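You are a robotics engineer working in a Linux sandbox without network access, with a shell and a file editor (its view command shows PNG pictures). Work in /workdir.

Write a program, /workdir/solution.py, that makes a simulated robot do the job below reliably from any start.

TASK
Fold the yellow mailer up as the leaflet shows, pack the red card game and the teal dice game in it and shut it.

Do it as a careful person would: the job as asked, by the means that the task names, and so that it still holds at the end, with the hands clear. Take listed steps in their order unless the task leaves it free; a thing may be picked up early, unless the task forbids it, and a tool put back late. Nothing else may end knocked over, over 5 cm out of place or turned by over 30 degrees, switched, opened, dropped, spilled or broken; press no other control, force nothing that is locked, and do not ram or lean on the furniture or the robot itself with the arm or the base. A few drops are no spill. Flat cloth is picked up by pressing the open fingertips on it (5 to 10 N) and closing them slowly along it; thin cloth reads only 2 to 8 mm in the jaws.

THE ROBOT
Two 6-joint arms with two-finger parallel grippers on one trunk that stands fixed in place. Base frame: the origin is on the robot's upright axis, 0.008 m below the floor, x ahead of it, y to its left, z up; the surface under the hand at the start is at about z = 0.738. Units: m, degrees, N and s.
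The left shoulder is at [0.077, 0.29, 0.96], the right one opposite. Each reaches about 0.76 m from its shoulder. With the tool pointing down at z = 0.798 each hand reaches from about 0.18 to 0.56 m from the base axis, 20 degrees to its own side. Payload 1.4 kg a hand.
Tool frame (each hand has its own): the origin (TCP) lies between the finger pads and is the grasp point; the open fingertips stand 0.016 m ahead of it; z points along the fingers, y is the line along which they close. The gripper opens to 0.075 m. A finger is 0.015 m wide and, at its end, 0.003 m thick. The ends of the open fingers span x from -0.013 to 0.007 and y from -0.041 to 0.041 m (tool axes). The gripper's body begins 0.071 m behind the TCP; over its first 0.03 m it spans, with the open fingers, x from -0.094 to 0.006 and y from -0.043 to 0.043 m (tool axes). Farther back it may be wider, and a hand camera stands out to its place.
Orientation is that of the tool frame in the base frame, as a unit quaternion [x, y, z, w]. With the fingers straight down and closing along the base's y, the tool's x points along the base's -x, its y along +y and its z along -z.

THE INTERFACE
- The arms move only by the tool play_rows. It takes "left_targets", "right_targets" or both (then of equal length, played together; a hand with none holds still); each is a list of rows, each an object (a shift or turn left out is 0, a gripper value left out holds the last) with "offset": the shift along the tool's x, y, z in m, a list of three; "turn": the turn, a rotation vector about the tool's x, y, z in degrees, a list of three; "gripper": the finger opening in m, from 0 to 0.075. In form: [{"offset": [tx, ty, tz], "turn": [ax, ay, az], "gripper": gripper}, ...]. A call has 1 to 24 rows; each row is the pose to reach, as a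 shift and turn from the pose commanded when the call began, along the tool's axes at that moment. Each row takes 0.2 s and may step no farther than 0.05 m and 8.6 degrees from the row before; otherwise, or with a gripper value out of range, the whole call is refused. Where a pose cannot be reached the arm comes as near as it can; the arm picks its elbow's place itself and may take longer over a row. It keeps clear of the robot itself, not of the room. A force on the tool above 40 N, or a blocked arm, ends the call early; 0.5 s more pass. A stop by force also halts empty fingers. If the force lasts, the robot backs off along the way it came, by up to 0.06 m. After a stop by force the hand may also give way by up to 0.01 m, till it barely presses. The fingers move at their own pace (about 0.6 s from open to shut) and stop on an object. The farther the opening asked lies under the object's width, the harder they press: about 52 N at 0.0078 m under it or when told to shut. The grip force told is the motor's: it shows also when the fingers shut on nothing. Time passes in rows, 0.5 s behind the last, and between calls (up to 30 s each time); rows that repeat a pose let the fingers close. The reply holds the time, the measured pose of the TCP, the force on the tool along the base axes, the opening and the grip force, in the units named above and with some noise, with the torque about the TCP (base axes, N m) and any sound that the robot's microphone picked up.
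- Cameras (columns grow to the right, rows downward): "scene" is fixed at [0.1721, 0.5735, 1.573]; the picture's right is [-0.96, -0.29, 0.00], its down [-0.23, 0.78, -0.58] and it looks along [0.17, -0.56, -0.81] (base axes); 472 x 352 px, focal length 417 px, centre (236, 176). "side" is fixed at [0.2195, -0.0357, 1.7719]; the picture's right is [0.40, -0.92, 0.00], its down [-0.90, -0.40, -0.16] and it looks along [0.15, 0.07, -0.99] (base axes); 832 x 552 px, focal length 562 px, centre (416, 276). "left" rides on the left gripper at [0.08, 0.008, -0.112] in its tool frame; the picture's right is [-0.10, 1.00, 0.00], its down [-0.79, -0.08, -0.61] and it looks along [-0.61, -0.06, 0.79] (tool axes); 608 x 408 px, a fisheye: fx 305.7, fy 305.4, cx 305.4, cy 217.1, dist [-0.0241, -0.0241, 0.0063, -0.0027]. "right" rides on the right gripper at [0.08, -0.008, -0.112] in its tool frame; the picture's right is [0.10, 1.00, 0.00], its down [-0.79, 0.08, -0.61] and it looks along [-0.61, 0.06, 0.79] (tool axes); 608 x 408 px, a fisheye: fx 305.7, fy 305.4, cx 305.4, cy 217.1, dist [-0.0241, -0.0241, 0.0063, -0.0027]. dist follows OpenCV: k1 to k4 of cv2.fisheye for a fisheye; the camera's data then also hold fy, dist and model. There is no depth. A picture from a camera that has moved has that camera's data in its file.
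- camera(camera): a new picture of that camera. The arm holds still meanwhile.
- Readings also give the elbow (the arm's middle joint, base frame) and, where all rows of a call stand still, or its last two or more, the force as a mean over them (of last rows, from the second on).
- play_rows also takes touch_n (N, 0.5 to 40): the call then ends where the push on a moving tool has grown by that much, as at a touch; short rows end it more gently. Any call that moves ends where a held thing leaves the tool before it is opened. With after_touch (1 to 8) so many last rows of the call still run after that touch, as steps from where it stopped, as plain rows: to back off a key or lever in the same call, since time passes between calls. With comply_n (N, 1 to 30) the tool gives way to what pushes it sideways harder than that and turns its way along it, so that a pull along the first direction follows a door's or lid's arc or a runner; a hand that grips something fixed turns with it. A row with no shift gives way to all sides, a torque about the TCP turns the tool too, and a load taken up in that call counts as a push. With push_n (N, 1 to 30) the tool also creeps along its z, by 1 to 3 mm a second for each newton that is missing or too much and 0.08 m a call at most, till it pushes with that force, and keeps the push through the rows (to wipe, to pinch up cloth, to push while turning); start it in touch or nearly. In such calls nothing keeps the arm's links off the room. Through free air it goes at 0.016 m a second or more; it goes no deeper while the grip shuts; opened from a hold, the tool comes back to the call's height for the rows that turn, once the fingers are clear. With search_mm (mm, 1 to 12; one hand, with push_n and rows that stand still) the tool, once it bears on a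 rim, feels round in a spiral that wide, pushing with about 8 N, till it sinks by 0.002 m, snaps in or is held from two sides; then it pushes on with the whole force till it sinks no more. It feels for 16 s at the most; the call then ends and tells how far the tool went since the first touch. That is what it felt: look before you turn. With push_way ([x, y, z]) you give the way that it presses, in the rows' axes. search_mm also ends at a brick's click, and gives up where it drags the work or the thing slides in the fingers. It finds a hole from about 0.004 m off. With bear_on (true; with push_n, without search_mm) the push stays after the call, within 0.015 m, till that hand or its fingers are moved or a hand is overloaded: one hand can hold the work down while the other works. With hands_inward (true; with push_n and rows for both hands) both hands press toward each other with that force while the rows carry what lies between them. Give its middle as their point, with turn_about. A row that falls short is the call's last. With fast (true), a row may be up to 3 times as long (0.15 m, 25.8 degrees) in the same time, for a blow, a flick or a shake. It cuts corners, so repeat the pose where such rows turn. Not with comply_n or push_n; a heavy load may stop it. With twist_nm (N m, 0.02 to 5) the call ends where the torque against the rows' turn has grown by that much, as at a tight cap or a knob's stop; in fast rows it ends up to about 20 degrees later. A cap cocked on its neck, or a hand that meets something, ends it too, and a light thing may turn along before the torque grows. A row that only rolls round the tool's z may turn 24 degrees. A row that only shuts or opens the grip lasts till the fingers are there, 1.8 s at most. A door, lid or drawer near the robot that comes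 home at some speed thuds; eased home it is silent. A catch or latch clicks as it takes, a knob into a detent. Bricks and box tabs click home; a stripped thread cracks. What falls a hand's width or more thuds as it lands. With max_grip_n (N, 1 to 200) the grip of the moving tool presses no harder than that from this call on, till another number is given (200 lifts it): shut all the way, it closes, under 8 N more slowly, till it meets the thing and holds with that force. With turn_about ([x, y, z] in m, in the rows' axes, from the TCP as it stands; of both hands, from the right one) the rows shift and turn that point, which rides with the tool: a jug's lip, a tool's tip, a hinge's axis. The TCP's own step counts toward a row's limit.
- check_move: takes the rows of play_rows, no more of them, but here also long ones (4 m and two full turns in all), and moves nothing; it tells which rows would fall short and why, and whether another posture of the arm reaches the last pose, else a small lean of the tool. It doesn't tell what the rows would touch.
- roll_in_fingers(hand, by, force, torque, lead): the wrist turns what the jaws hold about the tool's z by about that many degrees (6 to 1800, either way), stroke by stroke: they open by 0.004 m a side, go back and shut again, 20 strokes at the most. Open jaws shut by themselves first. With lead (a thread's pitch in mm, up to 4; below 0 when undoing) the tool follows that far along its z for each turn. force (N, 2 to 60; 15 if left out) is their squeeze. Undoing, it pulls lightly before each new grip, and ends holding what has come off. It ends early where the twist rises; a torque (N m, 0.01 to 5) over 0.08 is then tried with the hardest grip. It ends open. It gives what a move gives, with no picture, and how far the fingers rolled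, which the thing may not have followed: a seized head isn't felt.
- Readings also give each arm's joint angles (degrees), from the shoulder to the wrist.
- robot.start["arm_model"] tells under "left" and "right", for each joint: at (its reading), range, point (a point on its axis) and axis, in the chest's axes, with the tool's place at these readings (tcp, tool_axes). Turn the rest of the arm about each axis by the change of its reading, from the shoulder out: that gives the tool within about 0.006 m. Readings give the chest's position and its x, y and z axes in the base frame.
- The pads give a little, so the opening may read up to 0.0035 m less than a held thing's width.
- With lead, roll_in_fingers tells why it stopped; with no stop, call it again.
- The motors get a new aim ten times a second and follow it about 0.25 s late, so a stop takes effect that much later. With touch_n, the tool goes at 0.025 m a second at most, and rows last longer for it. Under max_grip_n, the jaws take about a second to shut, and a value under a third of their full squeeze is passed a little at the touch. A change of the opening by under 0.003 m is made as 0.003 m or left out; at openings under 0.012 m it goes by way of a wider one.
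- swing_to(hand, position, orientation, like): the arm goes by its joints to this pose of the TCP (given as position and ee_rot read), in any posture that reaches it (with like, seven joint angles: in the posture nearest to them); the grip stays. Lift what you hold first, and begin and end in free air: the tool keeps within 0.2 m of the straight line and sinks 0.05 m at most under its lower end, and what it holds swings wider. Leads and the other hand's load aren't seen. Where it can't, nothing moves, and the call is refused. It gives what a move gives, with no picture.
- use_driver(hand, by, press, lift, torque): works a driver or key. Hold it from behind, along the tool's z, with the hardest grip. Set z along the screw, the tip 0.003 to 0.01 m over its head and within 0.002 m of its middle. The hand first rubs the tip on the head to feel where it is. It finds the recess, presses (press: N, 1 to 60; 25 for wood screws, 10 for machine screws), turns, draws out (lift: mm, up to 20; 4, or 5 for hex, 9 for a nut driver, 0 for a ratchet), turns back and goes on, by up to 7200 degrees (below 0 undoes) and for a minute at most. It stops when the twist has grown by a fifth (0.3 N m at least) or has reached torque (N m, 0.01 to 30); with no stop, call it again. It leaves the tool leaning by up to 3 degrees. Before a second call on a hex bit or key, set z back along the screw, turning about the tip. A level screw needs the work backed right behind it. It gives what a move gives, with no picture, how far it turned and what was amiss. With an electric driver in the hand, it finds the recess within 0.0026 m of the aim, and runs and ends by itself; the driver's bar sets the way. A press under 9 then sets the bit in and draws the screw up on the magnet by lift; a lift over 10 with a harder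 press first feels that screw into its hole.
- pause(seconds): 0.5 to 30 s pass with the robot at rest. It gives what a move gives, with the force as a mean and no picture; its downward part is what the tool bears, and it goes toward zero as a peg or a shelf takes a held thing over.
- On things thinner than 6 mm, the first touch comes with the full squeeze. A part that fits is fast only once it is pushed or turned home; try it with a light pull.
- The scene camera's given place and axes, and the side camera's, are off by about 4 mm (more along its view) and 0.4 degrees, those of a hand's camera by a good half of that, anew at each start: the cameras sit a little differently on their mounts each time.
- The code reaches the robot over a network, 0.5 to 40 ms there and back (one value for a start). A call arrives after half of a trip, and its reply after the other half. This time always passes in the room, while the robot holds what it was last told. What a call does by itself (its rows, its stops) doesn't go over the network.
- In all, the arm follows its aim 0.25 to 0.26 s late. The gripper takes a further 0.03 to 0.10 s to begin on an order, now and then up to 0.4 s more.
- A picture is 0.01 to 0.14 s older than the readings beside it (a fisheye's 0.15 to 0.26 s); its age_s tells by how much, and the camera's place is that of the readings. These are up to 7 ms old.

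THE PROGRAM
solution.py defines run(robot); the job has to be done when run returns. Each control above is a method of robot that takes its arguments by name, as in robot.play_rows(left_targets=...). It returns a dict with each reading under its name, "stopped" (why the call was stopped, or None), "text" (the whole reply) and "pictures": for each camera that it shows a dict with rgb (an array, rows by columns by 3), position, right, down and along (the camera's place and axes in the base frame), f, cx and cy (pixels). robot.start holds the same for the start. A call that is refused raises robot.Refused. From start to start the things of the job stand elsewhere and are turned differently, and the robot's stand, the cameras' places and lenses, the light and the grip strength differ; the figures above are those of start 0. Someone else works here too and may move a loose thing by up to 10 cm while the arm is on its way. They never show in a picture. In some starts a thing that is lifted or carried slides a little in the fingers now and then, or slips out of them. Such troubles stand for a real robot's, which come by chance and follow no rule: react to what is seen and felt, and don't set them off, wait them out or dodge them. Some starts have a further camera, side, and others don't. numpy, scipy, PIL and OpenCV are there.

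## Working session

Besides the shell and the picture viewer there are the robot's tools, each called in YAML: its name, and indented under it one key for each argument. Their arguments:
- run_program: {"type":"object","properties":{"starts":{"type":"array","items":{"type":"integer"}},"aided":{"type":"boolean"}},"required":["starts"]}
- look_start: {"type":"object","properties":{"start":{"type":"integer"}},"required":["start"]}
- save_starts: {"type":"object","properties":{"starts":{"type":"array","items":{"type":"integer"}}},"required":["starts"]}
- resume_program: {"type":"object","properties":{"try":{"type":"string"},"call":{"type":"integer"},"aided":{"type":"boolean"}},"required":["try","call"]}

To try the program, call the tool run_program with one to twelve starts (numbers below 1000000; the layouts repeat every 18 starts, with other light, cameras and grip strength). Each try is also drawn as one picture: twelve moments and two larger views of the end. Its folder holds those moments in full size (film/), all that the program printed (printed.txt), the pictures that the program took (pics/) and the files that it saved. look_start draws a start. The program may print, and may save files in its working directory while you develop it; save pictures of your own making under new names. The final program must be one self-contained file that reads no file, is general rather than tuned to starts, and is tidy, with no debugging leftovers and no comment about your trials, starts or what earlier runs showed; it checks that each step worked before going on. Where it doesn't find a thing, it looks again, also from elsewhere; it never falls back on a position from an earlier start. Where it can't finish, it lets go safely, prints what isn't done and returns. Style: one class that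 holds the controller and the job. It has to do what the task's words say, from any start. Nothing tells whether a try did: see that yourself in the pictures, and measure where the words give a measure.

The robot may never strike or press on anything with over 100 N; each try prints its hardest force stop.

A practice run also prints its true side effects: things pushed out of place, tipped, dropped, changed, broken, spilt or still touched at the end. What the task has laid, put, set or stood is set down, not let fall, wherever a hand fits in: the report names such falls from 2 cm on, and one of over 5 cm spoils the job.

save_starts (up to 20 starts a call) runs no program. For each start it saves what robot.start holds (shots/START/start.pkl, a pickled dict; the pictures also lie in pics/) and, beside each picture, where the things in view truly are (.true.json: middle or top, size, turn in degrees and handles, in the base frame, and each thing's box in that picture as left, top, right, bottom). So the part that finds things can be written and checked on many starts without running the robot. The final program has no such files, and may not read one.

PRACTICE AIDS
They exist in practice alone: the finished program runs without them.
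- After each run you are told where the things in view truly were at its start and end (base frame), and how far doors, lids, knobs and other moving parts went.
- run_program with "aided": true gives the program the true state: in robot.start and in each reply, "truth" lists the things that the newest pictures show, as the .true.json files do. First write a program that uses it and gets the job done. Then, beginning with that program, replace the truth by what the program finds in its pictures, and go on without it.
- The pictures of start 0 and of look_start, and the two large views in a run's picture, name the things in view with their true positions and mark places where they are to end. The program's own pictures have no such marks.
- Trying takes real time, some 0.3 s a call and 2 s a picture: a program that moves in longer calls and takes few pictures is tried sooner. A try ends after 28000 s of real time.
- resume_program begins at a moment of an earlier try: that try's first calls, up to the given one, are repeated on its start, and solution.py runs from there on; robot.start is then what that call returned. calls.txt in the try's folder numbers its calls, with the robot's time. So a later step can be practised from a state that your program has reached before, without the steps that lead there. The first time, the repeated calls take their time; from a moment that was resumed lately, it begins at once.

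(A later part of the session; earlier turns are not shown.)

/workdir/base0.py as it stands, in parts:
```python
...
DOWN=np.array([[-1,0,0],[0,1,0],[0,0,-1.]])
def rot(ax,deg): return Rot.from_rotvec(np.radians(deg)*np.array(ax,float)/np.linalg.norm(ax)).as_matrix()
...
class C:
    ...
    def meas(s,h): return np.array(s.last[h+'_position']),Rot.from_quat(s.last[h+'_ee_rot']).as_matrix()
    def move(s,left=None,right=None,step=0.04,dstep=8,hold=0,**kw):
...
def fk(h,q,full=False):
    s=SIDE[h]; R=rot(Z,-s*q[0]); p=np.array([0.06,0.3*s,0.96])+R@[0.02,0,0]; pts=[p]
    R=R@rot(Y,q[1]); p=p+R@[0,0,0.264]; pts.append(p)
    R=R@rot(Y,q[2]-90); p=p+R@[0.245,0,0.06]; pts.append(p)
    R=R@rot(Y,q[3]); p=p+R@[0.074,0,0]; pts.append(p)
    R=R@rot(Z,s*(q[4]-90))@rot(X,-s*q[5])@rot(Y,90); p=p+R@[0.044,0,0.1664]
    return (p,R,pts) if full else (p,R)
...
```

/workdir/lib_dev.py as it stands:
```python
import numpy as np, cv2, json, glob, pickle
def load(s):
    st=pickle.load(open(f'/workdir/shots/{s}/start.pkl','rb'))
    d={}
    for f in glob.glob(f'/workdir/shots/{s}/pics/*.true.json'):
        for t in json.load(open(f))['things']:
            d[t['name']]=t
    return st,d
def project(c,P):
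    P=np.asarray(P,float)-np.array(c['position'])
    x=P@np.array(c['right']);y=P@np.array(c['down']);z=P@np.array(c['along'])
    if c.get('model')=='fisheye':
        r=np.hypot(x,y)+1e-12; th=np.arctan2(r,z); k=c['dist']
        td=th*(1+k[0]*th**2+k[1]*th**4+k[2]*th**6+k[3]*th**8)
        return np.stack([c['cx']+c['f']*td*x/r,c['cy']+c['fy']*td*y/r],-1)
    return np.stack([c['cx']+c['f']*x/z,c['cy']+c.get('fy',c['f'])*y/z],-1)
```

```bash
cd /workdir && cat > mont.py <<'E'
import sys,glob
from PIL import Image, ImageDraw
def mont(files,out,cols=3,scale=1.0):
    ims=[Image.open(f).convert('RGB') for f in files]
    w=int(608*scale);h=int(408*scale)
    W=Image.new('RGB',(w*cols,h*((len(ims)+cols-1)//cols)))
    for i,(im,f) in enumerate(zip(ims,files)):
        k=min(w/im.width,h/im.height); im=im.resize((int(im.width*k),int(im.height*k)),Image.LANCZOS)
        ImageDraw.Draw(im).text((3,3),f.split('/')[-1],fill=(255,0,255))
        W.paste(im,((i%cols)*w,(i//cols)*h))
    W.save(out)
if __name__=='__main__':
    mont(sys.argv[3:],'/workdir/v/m.png',int(sys.argv[1]),float(sys.argv[2]))
E
ls runs/004_start16/pics | grep png | tr '\n' ' '; python3 mont.py 3 1.0 runs/004_start16/pics/0{04,06,08,10,12}_right.png runs/004_start16/pics/0{16,25}_right.png runs/004_start16/pics/0{13,26}_left.png; python3 -c "
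from PIL import Image; import numpy as np
a=np.array(Image.open('/workdir/v/m.png'))/255.; Image.fromarray((a**0.6*255).astype('uint8')).save('/workdir/v/m.png')"
```

```text
000_left.png 000_right.png 000_scene.png 000_side.png 005_right.png 007_right.png 009_right.png 012_right.png 014_right.png 015_left.png 016_scene.png 019_right.png 021_right.png 023_right.png 025_right.png 027_right.png 028_left.png 029_scene.png Traceback (most recent call last):
  File "/workdir/mont.py", line 13, in <module>
    mont(sys.argv[3:],'/workdir/v/m.png',int(sys.argv[1]),float(sys.argv[2]))
    ~~~~^^^^^^^^^^^^^^^^^^^^^^^^^^^^^^^^^^^^^^^^^^^^^^^^^^^^^^^^^^^^^^^^^^^^^
  File "/workdir/mont.py", line 4, in mont
    ims=[Image.open(f).convert('RGB') for f in files]
         ~~~~~~~~~~^^^
    fp = builtins.open(filename, "rb")
FileNotFoundError: [Errno 2] No such file or directory: 'runs/004_start16/pics/004_right.png'
Traceback (most recent call last):
  File "<string>", line 3, in <module>
    a=np.array(Image.open('/workdir/v/m.png'))/255.; Image.fromarray((a**0.6*255).astype('uint8')).save('/workdir/v/m.png')
               ~~~~~~~~~~^^^^^^^^^^^^^^^^^^^^
FileNotFoundError: [Errno 2] No such file or directory: '/workdir/v/m.png'
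```

View /workdir/v/m.png

```text
The path /workdir/v/m.png does not exist. Please provide a valid path.
```

```bash
cd /workdir && python3 mont.py 3 1.0 runs/004_start16/pics/0{05,07,09,12,14}_right.png runs/004_start16/pics/0{19,27}_right.png runs/004_start16/pics/0{15,28}_left.png; python3 -c "
from PIL import Image; import numpy as np
a=np.array(Image.open('/workdir/v/m.png'))/255.; Image.fromarray((a**0.6*255).astype('uint8')).save('/workdir/v/m.png')"
```

```text
(no output)
```

View /workdir/v/m.png

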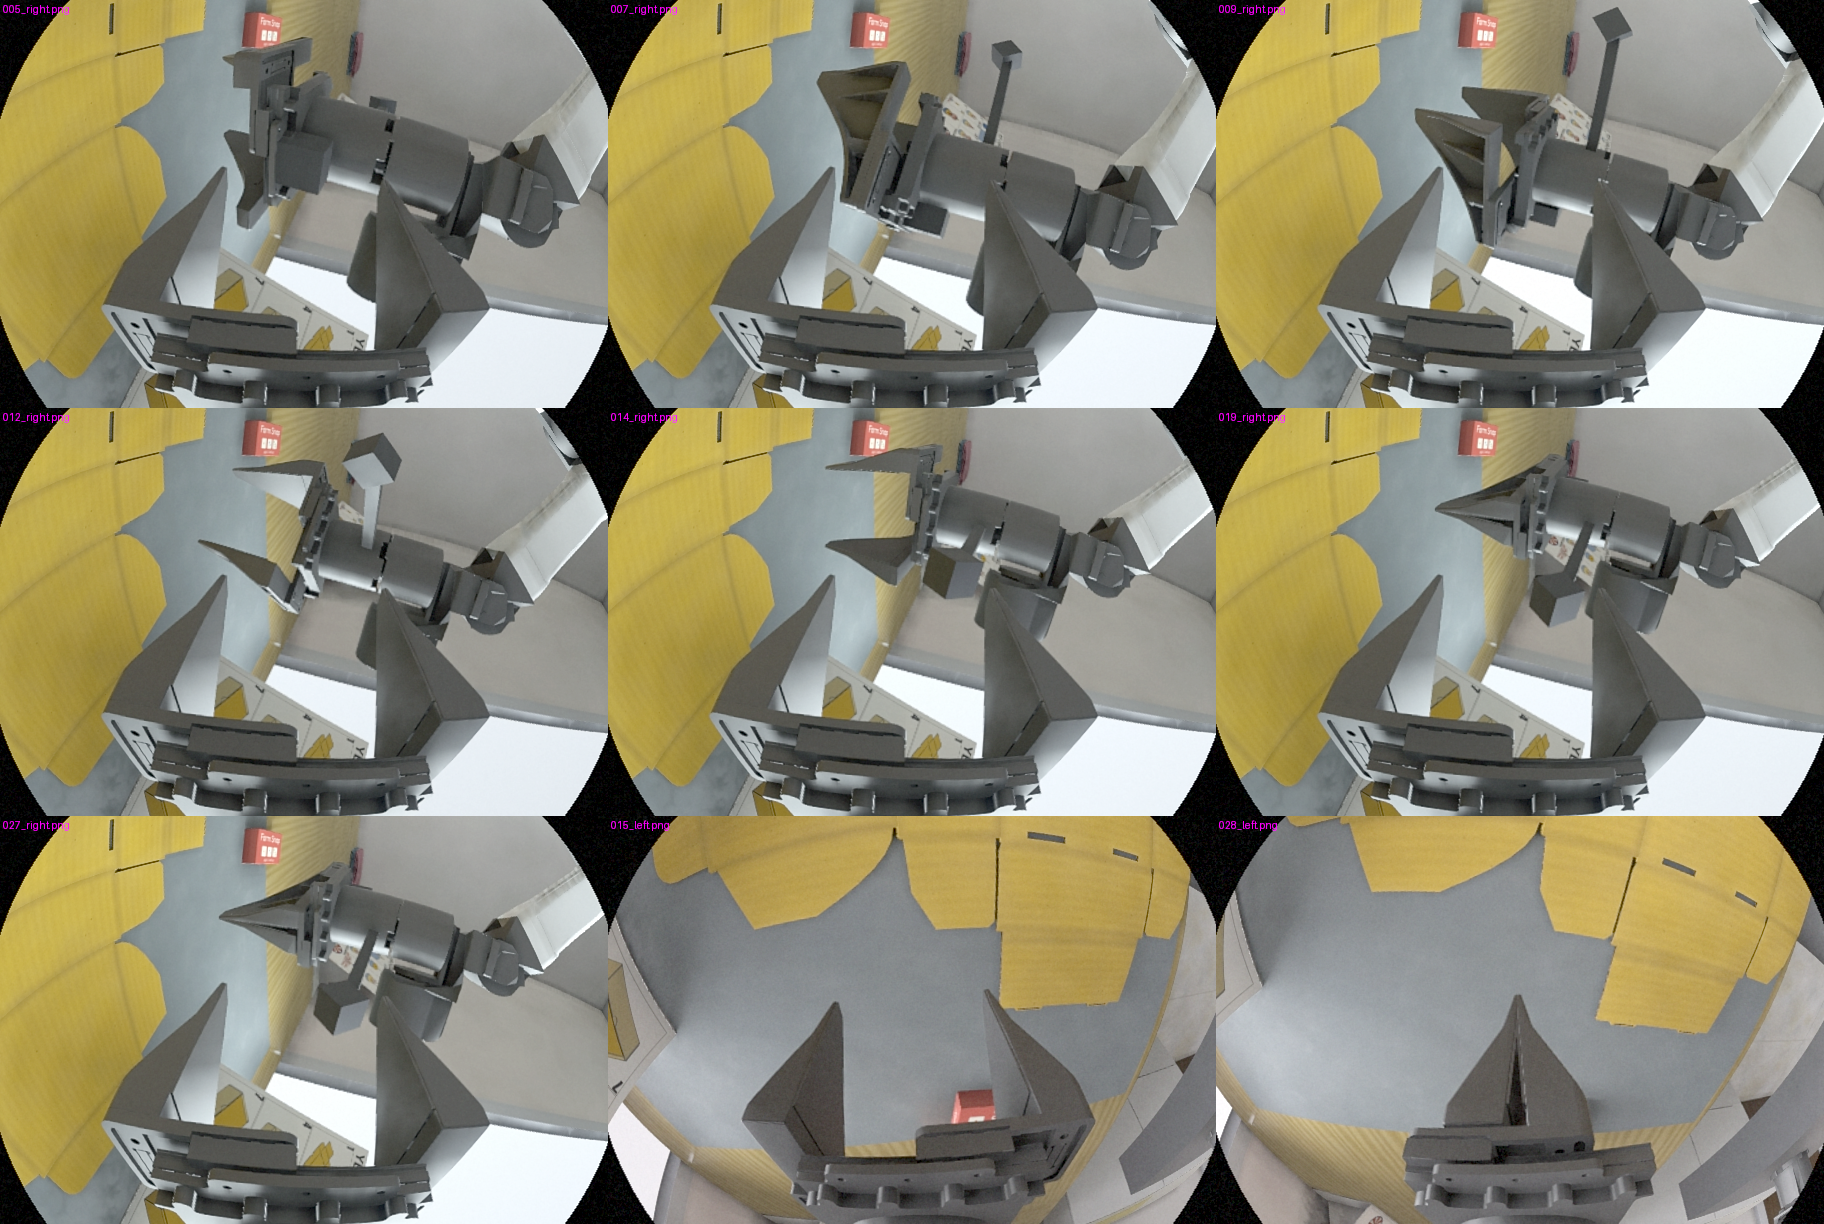

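```bash
cd /workdir && grep ' left ' runs/004_start16/printed.txt | head -6; python3 - <<'E'
from base0 import *
from lib_dev import *
def rect(n,q,plane,off):
    c=json.load(open(f'runs/004_start16/pics/{n}_right.json')); im=cv2.imread(f'runs/004_start16/pics/{n}_right.png')
    p,R=fk('left',q)
    B,A=np.meshgrid(np.arange(-0.24,0.04,0.0003),np.arange(-0.12,0.12,0.0003),indexing='ij')
    L=np.stack([A,A*0+off,B],-1) if plane=='y' else np.stack([A*0+off,A,B],-1)
    px=project(c,L@R.T+p).astype(np.float32)
    o=cv2.remap(im,px[...,0],px[...,1],cv2.INTER_CUBIC); o=((o/255.)**0.5*255).astype('uint8')
    for k in np.arange(-0.12,0.121,0.02):
        x=int((k+0.12)/0.0003); cv2.line(o,(x,0),(x,999),(0,0,255) if abs(k)<1e-6 else (255,128,0),1); cv2.putText(o,f'{k*1000:.0f}',(x+2,12),0,0.4,(0,0,255))
    for k in np.arange(-0.24,0.04,0.02):
        x=int((k+0.24)/0.0003); cv2.line(o,(0,x),(999,x),(0,0,255) if abs(k)<1e-6 else (255,128,0),1); cv2.putText(o,f'{k*1000:.0f}',(2,x-2),0,0.4,(0,0,255))
    return o
a=rect('009',[19.7, 47.2, 76.9, 55.7, 89.9, 18.8],'y',-0.04)
b=rect('014',[15.6, 36.6, 97.0, 47.1, 89.9, 104.8],'x',0.0)
cv2.imwrite('v/m.png',np.hstack([a,b]))
E
```

```text
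 t 3.2 left p [0.4455 0.1917 0.8637] err mm [-4.5  1.7  3.7] deg [-0.2  0.1  0.1] F [-4.6, 1.7, -0.9] w 0.04 q [14.1, 41.9, 0.0, 73.8, 64.3, 89.8, 14.2]
-90 t 6.5 left p [0.439  0.1522 0.8048] err mm [-1.   2.2 -5.2] deg [0.3 1.  0.6] F [5.2, -2.4, -1.8] w 0.0751 q [26.8, 43.4, 0.0, 85.5, 52.2, 89.9, -62.5]
-45 t 8.7 left p [0.44   0.149  0.8135] err mm [ 0.  -1.   3.5] deg [-0.3 -0.4 -0.8] F [-4.1, 2.2, 0.1] w 0.0751 q [23.9, 46.4, 0.0, 77.8, 55.3, 89.9, -21.9]
0 t 10.9 left p [0.4407 0.1482 0.8116] err mm [ 0.7 -1.8  1.6] deg [-0.2 -0.2 -0.9] F [-0.3, -0.1, 0.7] w 0.0751 q [19.7, 47.2, 0.0, 76.9, 55.7, 89.9, 18.8]
45 t 13.1 left p [0.437  0.1486 0.8044] err mm [-3.  -1.4 -5.6] deg [ 0.1  0.9 -0.7] F [5.9, -2.2, -1.4] w 0.0751 q [16.4, 43.4, 0.0, 85.5, 52.0, 89.9, 60.7]
90 t 15.3 left p [0.4381 0.1502 0.8058] err mm [-1.9  0.2 -4.2] deg [ 0.2  0.8 -0.8] F [4.0, -1.3, -1.5] w 0.0751 q [15.6, 36.6, 0.0, 97.0, 47.1, 89.9, 104.8]
```

View /workdir/v/m.png

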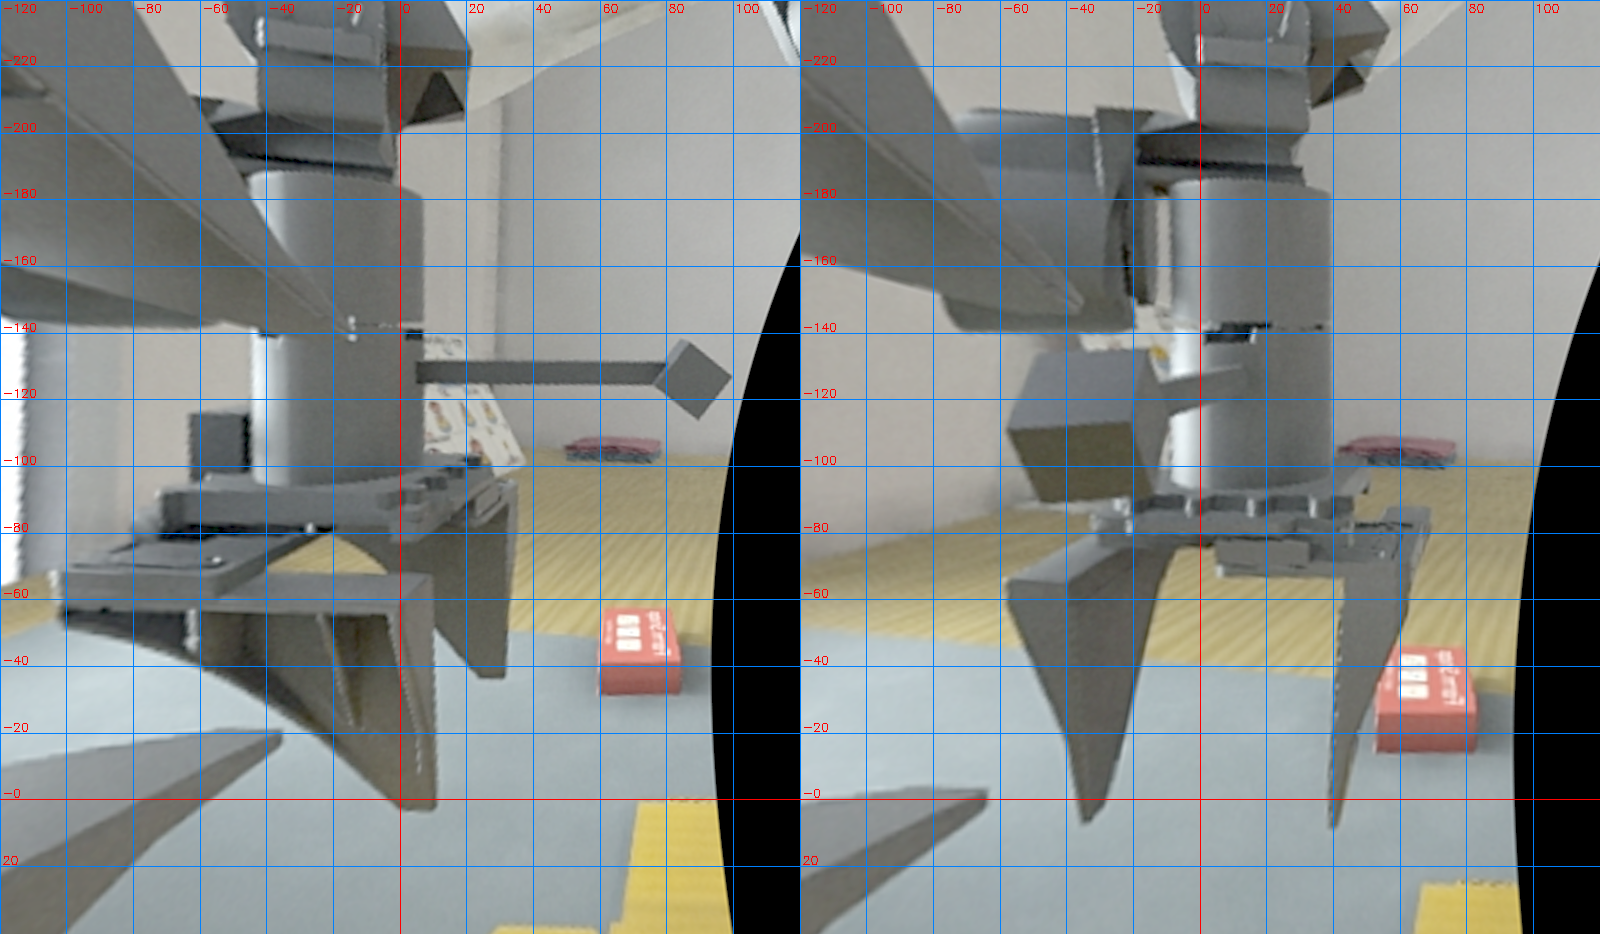

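```bash
cd /workdir && cat >> base0.py <<'E'
AB={'right outer wall':'Ro','right wall top':'Rt','right inner wall':'Ri','left outer wall':'Lo','left wall top':'Lt','left inner wall':'Li','front wall':'F','back wall':'B','left front ear':'LFe','right front ear':'RFe','left back ear':'LBe','right back ear':'RBe','lid':'lid','left lid wing':'Lw','right lid wing':'Rw','tuck flap':'tuck'}
def tr(r):
    o=''; A={}
    for t in r.get('truth',[]):
        if t['name']=='yellow mailer': o+=f"M{t['centre']} yaw {t['yaw']} tilt {t['tilt']} "
        elif 'now' in t: A[AB[t['name'][14:]]]=t['now']
    return o+' '.join(f'{k}={A[k]:.0f}' for k in AB.values() if k in A)
E
cat base0.py > solution.py; cat >> solution.py <<'E'
def run(robot):
    c=C(robot); O=np.array([0.316,-0.016,0.733])
    def log(tag,h='right'):
        p,R=c.meas(h); print(tag,'t',c.last['time'],h[0],np.round((p+R[:,2]*0.016-O)*1000,1),'e',np.round((p-c.cmd[h][0])*1000,1),'F',c.last[h+'_ft_force'],tr(c.last))
    RL=rot(X,-20)@DOWN
    def L(u,v,w): return (O+[u,v,w]-RL@[0,0,0.016],RL,0.0)
    def Rr(u,v,w,t): 
        R=rot(X,t)@DOWN
        return (O+[u,v,w]-R@[0,-0.0375,0.016],R,0.075)
    c.move(left=L(0,0.04,0.04),right=Rr(0,-0.24,0.05,40),hold=2); log('above','left')
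    for w in (0.015,0.005,-0.005,-0.015):
        c.move(left=L(0,0.04,w),hold=2); log(f'L {w}','left')
    for w in (0.02,0.012,0.006,0.0,-0.005,-0.01):
        c.move(right=Rr(0,-0.24,w,40),hold=2); log(f'R {w}')
    robot.camera(camera='right');robot.camera(camera='scene')
    for v in (-0.23,-0.22,-0.21,-0.20,-0.19):
        c.move(right=Rr(0,v,-0.005,40),step=0.003,hold=2); log(f'v {v}')
    robot.camera(camera='right');robot.camera(camera='scene')
    for w in (0.005,0.015,0.025,0.035):
        c.move(right=Rr(0,-0.19,w,40),step=0.003,hold=2); log(f'w {w}')
    robot.camera(camera='right');robot.camera(camera='scene')
    for v in (-0.17,-0.15,-0.13,-0.11,-0.09,-0.08,-0.12,-0.16,-0.2):
        c.move(right=Rr(0,v,0.035,40),step=0.005,hold=2); log(f'v {v}')
    robot.camera(camera='right');robot.camera(camera='scene')
    c.move(right=Rr(0,-0.3,0.15,40),step=0.01,hold=2); log('away')
    for k in range(3):
        c.last=robot.pause(seconds=5); log('pause')
E
```

```text
(no output)
```

run_program:
  starts: [16]
  aided: true

```text
start 16: the program ran to its end; ended at 69 s after 41 calls; force stops 0; side effects: mailer is still touched; picture: runs/005_start16/film.png
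truly, at the start (base frame, m): yellow mailer middle [0.316, -0.016, 0.735], turned -90.0 degrees; red card game middle [0.379, 0.344, 0.744], turned 86.0 degrees; yellow mailer inside top [0.32, -0.016, 0.736], turned -90.0 degrees; teal dice game middle [0.451, -0.341, 0.745], turned -76.0 degrees; yellow mailer right outer wall middle [0.317, -0.139, 0.735], turned to 0.0 degrees (shut 90.0, open 0.0); yellow mailer right wall top middle [0.317, -0.172, 0.735], turned to 0.0 degrees (shut 90.0, open 0.0); yellow mailer right inner wall middle [0.317, -0.204, 0.735], turned to 0.0 degrees (shut 90.0, open 0.0); yellow mailer right front ear middle [0.225, -0.135, 0.735], turned to -0.0 degrees (shut 90.0, open 0.0); yellow mailer left front ear middle [0.223, 0.102, 0.735], turned to -0.0 degrees (shut 90.0, open 0.0); yellow mailer right back ear middle [0.409, -0.134, 0.735], turned to 0.0 degrees (shut 90.0, open 0.0); yellow mailer left outer wall middle [0.315, 0.107, 0.735], turned to 0.0 degrees (shut 90.0, open 0.0); yellow mailer left wall top middle [0.315, 0.14, 0.735], turned to 0.0 degrees (shut 90.0, open 0.0); yellow mailer left inner wall middle [0.315, 0.172, 0.735], turned to 0.0 degrees (shut 90.0, open 0.0); yellow mailer front wall middle [0.223, -0.017, 0.735], turned to 0.0 degrees (shut 90.0, open 0.0); yellow mailer back wall middle [0.41, -0.015, 0.735], turned to -0.0 degrees (shut 90.0, open 0.0); yellow mailer left back ear middle [0.408, 0.103, 0.735], turned to 0.0 degrees (shut 90.0, open 0.0)
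truly, at the end (base frame, m): yellow mailer middle [0.316, -0.014, 0.735], turned -90.0 degrees; red card game middle [0.379, 0.344, 0.744], turned 86.0 degrees; yellow mailer inside top [0.32, -0.014, 0.736], turned -90.0 degrees; teal dice game middle [0.451, -0.341, 0.745], turned -76.0 degrees; yellow mailer left outer wall middle [0.316, 0.109, 0.735], turned to 0.0 degrees (shut 90.0, open 0.0); yellow mailer back wall middle [0.41, -0.014, 0.735], turned to 0.0 degrees (shut 90.0, open 0.0); yellow mailer left wall top middle [0.316, 0.141, 0.735], turned to -0.0 degrees (shut 90.0, open 0.0); yellow mailer left back ear middle [0.408, 0.104, 0.735], turned to 0.0 degrees (shut 90.0, open 0.0); yellow mailer front wall middle [0.223, -0.015, 0.735], turned to 0.0 degrees (shut 90.0, open 0.0); yellow mailer left front ear middle [0.224, 0.104, 0.735], turned to 0.0 degrees (shut 90.0, open 0.0); yellow mailer left inner wall middle [0.316, 0.174, 0.735], turned to -0.0 degrees (shut 90.0, open 0.0); yellow mailer right outer wall middle [0.317, -0.137, 0.735], turned to -0.0 degrees (shut 90.0, open 0.0); yellow mailer lid middle [0.502, -0.014, 0.735], turned to -0.0 degrees (shut 90.0, open 0.0); yellow mailer left lid wing middle [0.503, 0.09, 0.735], turned to 0.0 degrees (shut 90.0, open 0.0); yellow mailer right back ear middle [0.409, -0.133, 0.735], turned to 0.0 degrees (shut 90.0, open 0.0); yellow mailer right front ear middle [0.224, -0.133, 0.735], turned to 0.0 degrees (shut 90.0, open 0.0)
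truly, parts that move: yellow mailer right outer wall turns from 90 (shut) to 0 (open) degrees: 0 at the start, 0 to 0 on the way, -0 at the end; yellow mailer right wall top turns from 90 (shut) to 0 (open) degrees: 0 at the start, 0 to 0 on the way, 0 at the end; yellow mailer right inner wall turns from 90 (shut) to 0 (open) degrees: 0 at the start, 0 to 0 on the way, 0 at the end; yellow mailer right front ear turns from 90 (shut) to 0 (open) degrees: -0 at the start, -0 to -0 on the way, 0 at the end; yellow mailer left front ear turns from 90 (shut) to 0 (open) degrees: -0 at the start, -0 to -0 on the way, 0 at the end; yellow mailer right back ear turns from 90 (shut) to 0 (open) degrees: 0 at the start, 0 to 0 on the way, 0 at the end; yellow mailer left outer wall turns from 90 (shut) to 0 (open) degrees: 0 at the start, 0 to 0 on the way, 0 at the end; yellow mailer left wall top turns from 90 (shut) to 0 (open) degrees: 0 at the start, 0 to 0 on the way, -0 at the end
0, -2.6] M[0.316, -0.014, 0.735] yaw -90.0 tilt 0 Ro=0 Rt=0 Ri=0 Lo=0 Lt=-0 Li=-0 F=0 B=0 LFe=0 RFe=0 LBe=0 RBe=0
v -0.17 t 31.7 r [  -0.3 -144.8   56. ] e [-0.2 -3.3 -3. ] F [2.2, -0.3, -1.5] M[0.316, -0.014, 0.735] yaw -90.0 tilt 0 Ro=-0 Rt=0 Ri=0 Lo=0 Lt=-0 Li=-0 F=0 B=0 LFe=0 RFe=0 LBe=0 RBe=0
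v -0.15 t 33.6 r [  -0.5 -124.9   56.5] e [-0.4 -3.5 -2.5] F [3.1, -0.5, -1.2] M[0.316, -0.014, 0.735] yaw -90.0 tilt 0 Ro=-0 Rt=0 Ri=0 Lo=0 Lt=-0 Li=-0 F=0 B=0 LFe=0 RFe=0 LBe=0 RBe=0
v -0.13 t 35.4 r [  -0.9 -103.6   57.8] e [-0.8 -2.2 -1.3] F [3.4, -0.8, -1.9] M[0.316, -0.014, 0.735] yaw -90.0 tilt 0 Ro=-0 Rt=0 Ri=0 Lo=0 Lt=-0 Li=-0 F=0 B=0 LFe=0 RFe=0 LBe=0 RBe=0
v -0.11 t 37.3 r [ -1.7 -83.   59.3] e [-1.6 -1.8  0.1] F [0.8, -1.0, -0.2] M[0.316, -0.014, 0.735] yaw -90.0 tilt 0 Ro=-0 Rt=0 Ri=0 Lo=0 Lt=-0 Li=-0 F=0 B=0 LFe=0 RFe=0 LBe=0 RBe=0
v -0.09 t 39.0 r [ -3.9 -63.3  60.1] e [-3.8 -2.   0.9] F [-1.7, -1.2, -0.5] M[0.316, -0.014, 0.735] yaw -90.0 tilt 0 Ro=-0 Rt=0 Ri=0 Lo=0 Lt=-0 Li=-0 F=0 B=0 LFe=0 RFe=0 LBe=0 RBe=0
v -0.08 t 40.6 r [ -2.6 -53.   61.3] e [-2.5 -1.7  2.1] F [-2.7, -1.4, 1.0] M[0.316, -0.014, 0.735] yaw -90.0 tilt 0 Ro=-0 Rt=0 Ri=0 Lo=0 Lt=-0 Li=-0 F=0 B=0 LFe=0 RFe=0 LBe=0 RBe=0
v -0.12 t 43.3 r [  1.1 -90.5  56.7] e [ 1.1  0.9 -2.4] F [1.6, 2.0, -1.1] M[0.316, -0.014, 0.735] yaw -90.0 tilt 0 Ro=-0 Rt=0 Ri=0 Lo=0 Lt=-0 Li=-0 F=0 B=0 LFe=0 RFe=0 LBe=0 RBe=0
v -0.16 t 45.9 r [  -1.3 -131.6   55.7] e [-1.2 -0.2 -3.3] F [1.3, 1.9, -2.4] M[0.316, -0.014, 0.735] yaw -90.0 tilt 0 Ro=-0 Rt=0 Ri=0 Lo=0 Lt=-0 Li=-0 F=0 B=0 LFe=0 RFe=0 LBe=0 RBe=0
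v -0.2 t 48.6 r [  -0.8 -171.7   57.8] e [-0.8 -0.2 -1.2] F [-2.5, 1.5, -0.1] M[0.316, -0.014, 0.735] yaw -90.0 tilt 0 Ro=-0 Rt=0 Ri=0 Lo=0 Lt=-0 Li=-0 F=0 B=0 LFe=0 RFe=0 LBe=0 RBe=0
away t 52.8 r [  -1.  -267.4  171.2] e [-0.8  3.8 -3.1] F [0.4, 0.5, -1.8] M[0.316, -0.014, 0.735] yaw -90.0 tilt 0 Ro=-0 Lo=0 Lt=-0 Li=-0 F=0 B=0 LFe=0 RFe=0 LBe=0 RBe=0 lid=-0 Lw=0
pause t 58.4 r [  -1.  -267.4  171.2] e [-0.8  3.8 -3.1] F [0.6, 1.4, -1.6] M[0.316, -0.014, 0.735] yaw -90.0 tilt 0 Ro=-0 Lo=0 Lt=-0 Li=-0 F=0 B=0 LFe=0 RFe=0 LBe=0 RBe=0 lid=-0 Lw=0
pause t 63.9 r [  -1.  -267.4  171.2] e [-0.8  3.8 -3.1] F [0.7, 0.8, -2.6] M[0.316, -0.014, 0.735] yaw -90.0 tilt 0 Ro=-0 Lo=0 Lt=-0 Li=-0 F=0 B=0 LFe=0 RFe=0 LBe=0 RBe=0 lid=-0 Lw=0
pause t 69.4 r [  -1.  -267.4  171.2] e [-0.8  3.8 -3.1] F [1.0, 1.3, -1.7] M[0.316, -0.014, 0.735] yaw -90.0 tilt 0 Ro=-0 Lo=0 Lt=-0 Li=-0 F=0 B=0 LFe=0 RFe=0 LBe=0 RBe=0 lid=-0 Lw=0
```

```bash
cd /workdir; head -22 runs/005_start16/printed.txt | cut -c1-130; python3 mont.py 3 0.9 $(ls runs/005_start16/pics/*right.png | tail -n +2 | head -3) $(ls runs/005_start16/pics/*scene.png | tail -n +2| head -3)
```

```text
above t 2.4 l [ 1.4 41.2 44.8] e [1.1 1.1 4.9] F [-0.6, 0.0, 1.9] M[0.316, -0.016, 0.735] yaw -90.0 tilt 0 Ro=0 Rt=0 Ri=0 Lo=0 Lt=
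L 0.015 t 3.5 l [ 1.  40.7 19.5] e [0.8 0.6 4.6] F [-0.4, -0.1, 1.6] M[0.316, -0.016, 0.735] yaw -90.0 tilt 0 Ro=0 Rt=0 Ri=0 Lo=0 
L 0.005 t 4.7 l [ 2.3 39.9  9.3] e [ 2.1 -0.2  4.4] F [0.0, -1.2, 2.5] M[0.316, -0.016, 0.735] yaw -90.0 tilt 0 Ro=0 Rt=0 Ri=0 Lo=
L -0.005 t 5.8 l [ 2.4 39.8  6.4] e [ 2.2 -0.3 11.5] F [0.0, 0.9, 6.7] M[0.316, -0.016, 0.735] yaw -90.0 tilt 0 Ro=-0 Rt=-0 Ri=-0 
L -0.015 t 6.9 l [ 1.3 38.8  5.5] e [ 1.3 -1.1 20.5] F [-3.6, 3.8, 12.8] M[0.316, -0.016, 0.735] yaw -90.0 tilt 0 Ro=-0 Rt=-0 Ri=-
R 0.02 t 8.1 r [   2.7 -211.8   46. ] e [ 2.6 -0.3  2. ] F [0.7, 0.8, 2.1] M[0.316, -0.016, 0.735] yaw -90.0 tilt 0 Ro=-0 Rt=-0 Ri
R 0.012 t 9.2 r [   1.6 -211.6   38. ] e [ 1.6 -0.2  2. ] F [0.0, 0.7, 1.5] M[0.316, -0.016, 0.735] yaw -90.0 tilt 0 Ro=-0 Rt=-0 R
R 0.006 t 10.4 r [   1.8 -211.5   32.8] e [ 1.8 -0.1  2.8] F [0.5, 0.5, 1.8] M[0.316, -0.016, 0.735] yaw -90.0 tilt 0 Ro=-0 Rt=-0 
R 0.0 t 11.5 r [   2.3 -211.8   26.3] e [ 2.2 -0.4  2.3] F [-0.3, 1.1, 1.9] M[0.316, -0.016, 0.735] yaw -90.0 tilt 0 Ro=-0 Rt=-0 R
R -0.005 t 12.7 r [   2.  -211.7   21.3] e [ 2.  -0.3  2.3] F [-0.2, 0.2, 3.2] M[0.316, -0.016, 0.735] yaw -90.0 tilt 0 Ro=-0 Rt=-
R -0.01 t 13.8 r [   2.5 -211.7   21. ] e [ 2.4 -0.3  6.9] F [-1.7, 0.5, 5.5] M[0.316, -0.016, 0.735] yaw -90.0 tilt 0 Ro=-0 Rt=-0
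v -0.23 t 15.6 r [   3.3 -207.1   21.7] e [ 3.2 -5.7  2.7] F [3.1, -4.2, 1.8] M[0.316, -0.016, 0.735] yaw -90.0 tilt 0 Ro=-0 Rt=-0
v -0.22 t 17.4 r [   5.2 -200.1   21.4] e [ 5.  -8.5  2.5] F [1.6, -6.3, 2.8] M[0.316, -0.016, 0.735] yaw -90.0 tilt 0 Ro=-0 Rt=-0
v -0.21 t 19.1 r [   7.1 -191.2   21.6] e [ 6.8 -9.5  2.7] F [3.6, -6.3, 4.5] M[0.316, -0.016, 0.735] yaw -90.0 tilt 0 Ro=-0 Rt=-0
v -0.2 t 20.9 r [   6.5 -184.6   21.4] e [  6.2 -12.9   2.6] F [3.0, -9.0, 5.3] M[0.316, -0.016, 0.735] yaw -90.0 tilt 0 Ro=0 Rt=0
v -0.19 t 22.6 r [   8.3 -180.7   20.6] e [  7.9 -18.6   2.1] F [2.5, -10.8, 7.3] M[0.316, -0.014, 0.735] yaw -90.0 tilt 0 Ro=0 Rt
w 0.005 t 24.4 r [   7.7 -180.8   21.3] e [  7.4 -18.6  -7.2] F [3.7, -8.5, 0.0] M[0.316, -0.014, 0.735] yaw -90.0 tilt 0 Ro=0 Rt=
w 0.015 t 26.1 r [   2.1 -164.9   33.1] e [ 2.1 -3.3 -5.8] F [2.5, -0.6, -3.8] M[0.316, -0.014, 0.735] yaw -90.0 tilt 0 Ro=0 Rt=0 
w 0.025 t 27.9 r [   0.4 -164.8   43.5] e [ 0.4 -3.3 -5.5] F [1.9, -1.6, -3.0] M[0.316, -0.014, 0.735] yaw -90.0 tilt 0 Ro=0 Rt=0 
w 0.035 t 29.6 r [  -2.7 -164.9   53.2] e [-2.5 -3.4 -5.8] F [0.3, -1.0, -2.6] M[0.316, -0.014, 0.735] yaw -90.0 tilt 0 Ro=0 Rt=0 
v -0.17 t 31.7 r [  -0.3 -144.8   56. ] e [-0.2 -3.3 -3. ] F [2.2, -0.3, -1.5] M[0.316, -0.014, 0.735] yaw -90.0 tilt 0 Ro=-0 Rt=0
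v -0.15 t 33.6 r [  -0.5 -124.9   56.5] e [-0.4 -3.5 -2.5] F [3.1, -0.5, -1.2] M[0.316, -0.014, 0.735] yaw -90.0 tilt 0 Ro=-0 Rt=0
```

View /workdir/v/m.png

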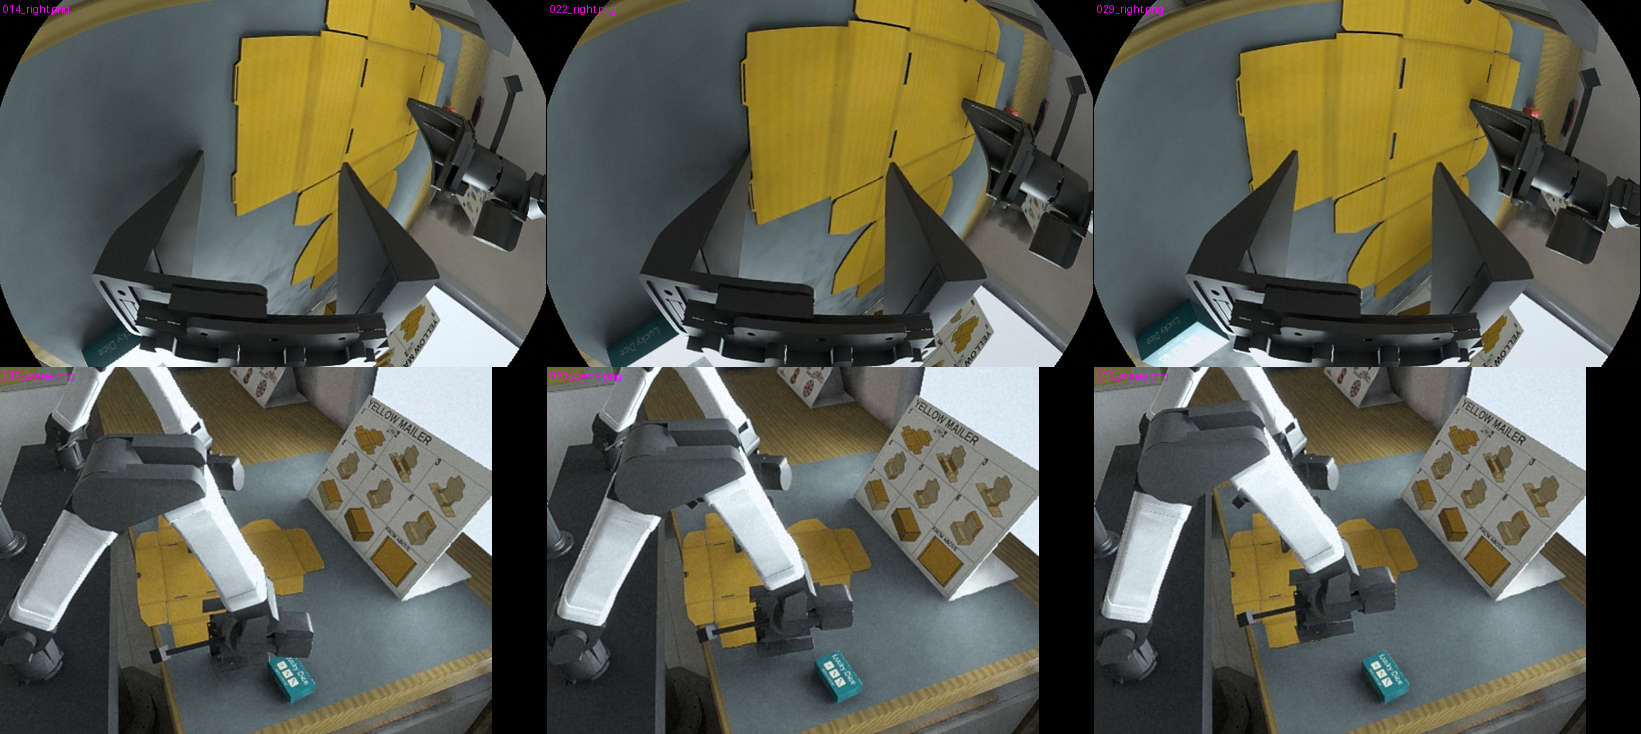

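```bash
cd /workdir && cat >> base0.py <<'E'
import builtins
def print(*a):
    with open('log.txt','a') as f: builtins.print(*a,file=f)
def ang(r):
    return {AB[t['name'][14:]]:t['now'] for t in r.get('truth',[]) if 'now' in t}
E
cat base0.py > solution.py; cat >> solution.py <<'E'
def run(robot):
    c=C(robot); O=np.array([0.316,-0.016,0.733])
    def log(tag,h='right'):
        p,R=c.meas(h); print(tag,'t',c.last['time'],h[0],np.round((p+R@[0,-0.0375,0.016]-O)*1000,1),'e',np.round((p-c.cmd[h][0])*1000,1),'F',c.last[h+'_ft_force'],tr(c.last)[:70])
    RL=rot(X,-20)@DOWN
    def L(u,v,w): return (O+[u,v,w]-RL@[0,0,0.016],RL,0.0)
    def Rr(u,v,w,t): 
        R=rot(X,t)@DOWN
        return (O+[u,v,w]-R@[0,-0.0375,0.016],R,0.075)
    c.move(left=L(0,0.04,0.04),right=Rr(0,-0.24,0.05,10),hold=2)
    c.move(left=L(0,0.04,-0.02),step=0.01,hold=2)
    for t in (6,15,27,60):
        c.move(right=Rr(0,-0.235,0.03,t),hold=2)
        c.move(right=Rr(0,-0.235,-0.008,t),step=0.01,hold=2); log(f'tilt {t} down')
        c.move(right=Rr(0,-0.20,-0.007,t),step=0.004,hold=2); log(f'push')
        robot.camera(camera='right')
        for w in (0.0,0.005,0.01,0.02):
            c.move(right=Rr(0,-0.20,w,t),step=0.002,hold=1); log(f'w {w}')
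        robot.camera(camera='right')
        c.move(right=Rr(0,-0.24,0.02,t),step=0.01,hold=2); log('back')
E
```

```text
(no output)
```

run_program:
  starts: [16]
  aided: true

```text
start 16: the program ran to its end; ended at 60 s after 42 calls; force stops 0; side effects: mailer is still touched; picture: runs/006_start16/film.png
truly, at the start (base frame, m): yellow mailer middle [0.316, -0.016, 0.735], turned -90.0 degrees; red card game middle [0.379, 0.344, 0.744], turned 86.0 degrees; yellow mailer inside top [0.32, -0.016, 0.736], turned -90.0 degrees; teal dice game middle [0.451, -0.341, 0.745], turned -76.0 degrees; yellow mailer right outer wall middle [0.317, -0.139, 0.735], turned to 0.0 degrees (shut 90.0, open 0.0); yellow mailer right wall top middle [0.317, -0.172, 0.735], turned to 0.0 degrees (shut 90.0, open 0.0); yellow mailer right inner wall middle [0.317, -0.204, 0.735], turned to 0.0 degrees (shut 90.0, open 0.0); yellow mailer right front ear middle [0.225, -0.135, 0.735], turned to -0.0 degrees (shut 90.0, open 0.0); yellow mailer left front ear middle [0.223, 0.102, 0.735], turned to -0.0 degrees (shut 90.0, open 0.0); yellow mailer right back ear middle [0.409, -0.134, 0.735], turned to 0.0 degrees (shut 90.0, open 0.0); yellow mailer left outer wall middle [0.315, 0.107, 0.735], turned to 0.0 degrees (shut 90.0, open 0.0); yellow mailer left wall top middle [0.315, 0.14, 0.735], turned to 0.0 degrees (shut 90.0, open 0.0); yellow mailer left inner wall middle [0.315, 0.172, 0.735], turned to 0.0 degrees (shut 90.0, open 0.0); yellow mailer front wall middle [0.223, -0.017, 0.735], turned to 0.0 degrees (shut 90.0, open 0.0); yellow mailer back wall middle [0.41, -0.015, 0.735], turned to -0.0 degrees (shut 90.0, open 0.0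); yellow mailer left back ear middle [0.408, 0.103, 0.735], turned to 0.0 degrees (shut 90.0, open 0.0)
truly, at the end (base frame, m): yellow mailer middle [0.316, -0.016, 0.735], turned -90.0 degrees; red card game middle [0.379, 0.344, 0.744], turned 86.0 degrees; yellow mailer inside top [0.32, -0.016, 0.736], turned -90.0 degrees; teal dice game middle [0.454, -0.341, 0.745], turned -80.0 degrees; yellow mailer left outer wall middle [0.316, 0.107, 0.735], turned to 0.0 degrees (shut 90.0, open 0.0); yellow mailer right inner wall middle [0.317, -0.205, 0.737], turned to 1.2 degrees (shut 90.0, open 0.0); yellow mailer back wall middle [0.41, -0.016, 0.735], turned to 0.0 degrees (shut 90.0, open 0.0); yellow mailer right wall top middle [0.317, -0.172, 0.736], turned to 1.1 degrees (shut 90.0, open 0.0); yellow mailer left wall top middle [0.315, 0.139, 0.735], turned to -0.0 degrees (shut 90.0, open 0.0); yellow mailer left back ear middle [0.408, 0.102, 0.735], turned to 0.0 degrees (shut 90.0, open 0.0); yellow mailer front wall middle [0.223, -0.017, 0.735], turned to 0.0 degrees (shut 90.0, open 0.0); yellow mailer left front ear middle [0.223, 0.102, 0.735], turned to 0.0 degrees (shut 90.0, open 0.0); yellow mailer right outer wall middle [0.317, -0.139, 0.735], turned to 0.7 degrees (shut 90.0, open 0.0); yellow mailer left inner wall middle [0.315, 0.172, 0.735], turned to -0.0 degrees (shut 90.0, open 0.0); yellow mailer right back ear middle [0.409, -0.134, 0.735], turned to 0.0 degrees (shut 90.0, open 0.0); yellow mailer right front ear middle [0.224, -0.135, 0.735], turned to 0.0 degrees (shut 90.0, open 0.0)
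truly, parts that move: yellow mailer right outer wall turns from 90 (shut) to 0 (open) degrees: 0 at the start, 0 to 4.9 on the way, 0.7 at the end; yellow mailer right wall top turns from 90 (shut) to 0 (open) degrees: 0 at the start, 0 to 2.4 on the way, 1.1 at the end; yellow mailer right inner wall turns from 90 (shut) to 0 (open) degrees: 0 at the start, 0 to 2 on the way, 1.2 at the end; yellow mailer right front ear turns from 90 (shut) to 0 (open) degrees: -0 at the start, -0 to -0 on the way, 0 at the end; yellow mailer left front ear turns from 90 (shut) to 0 (open) degrees: -0 at the start, -0 to -0 on the way, 0 at the end; yellow mailer right back ear turns from 90 (shut) to 0 (open) degrees: 0 at the start, 0 to 0 on the way, 0 at the end; yellow mailer left outer wall turns from 90 (shut) to 0 (open) degrees: 0 at the start, 0 to 0 on the way, 0 at the end; yellow mailer left wall top turns from 90 (shut) to 0 (open) degrees: 0 at the start, 0 to 0 on the way, -0 at the end
```

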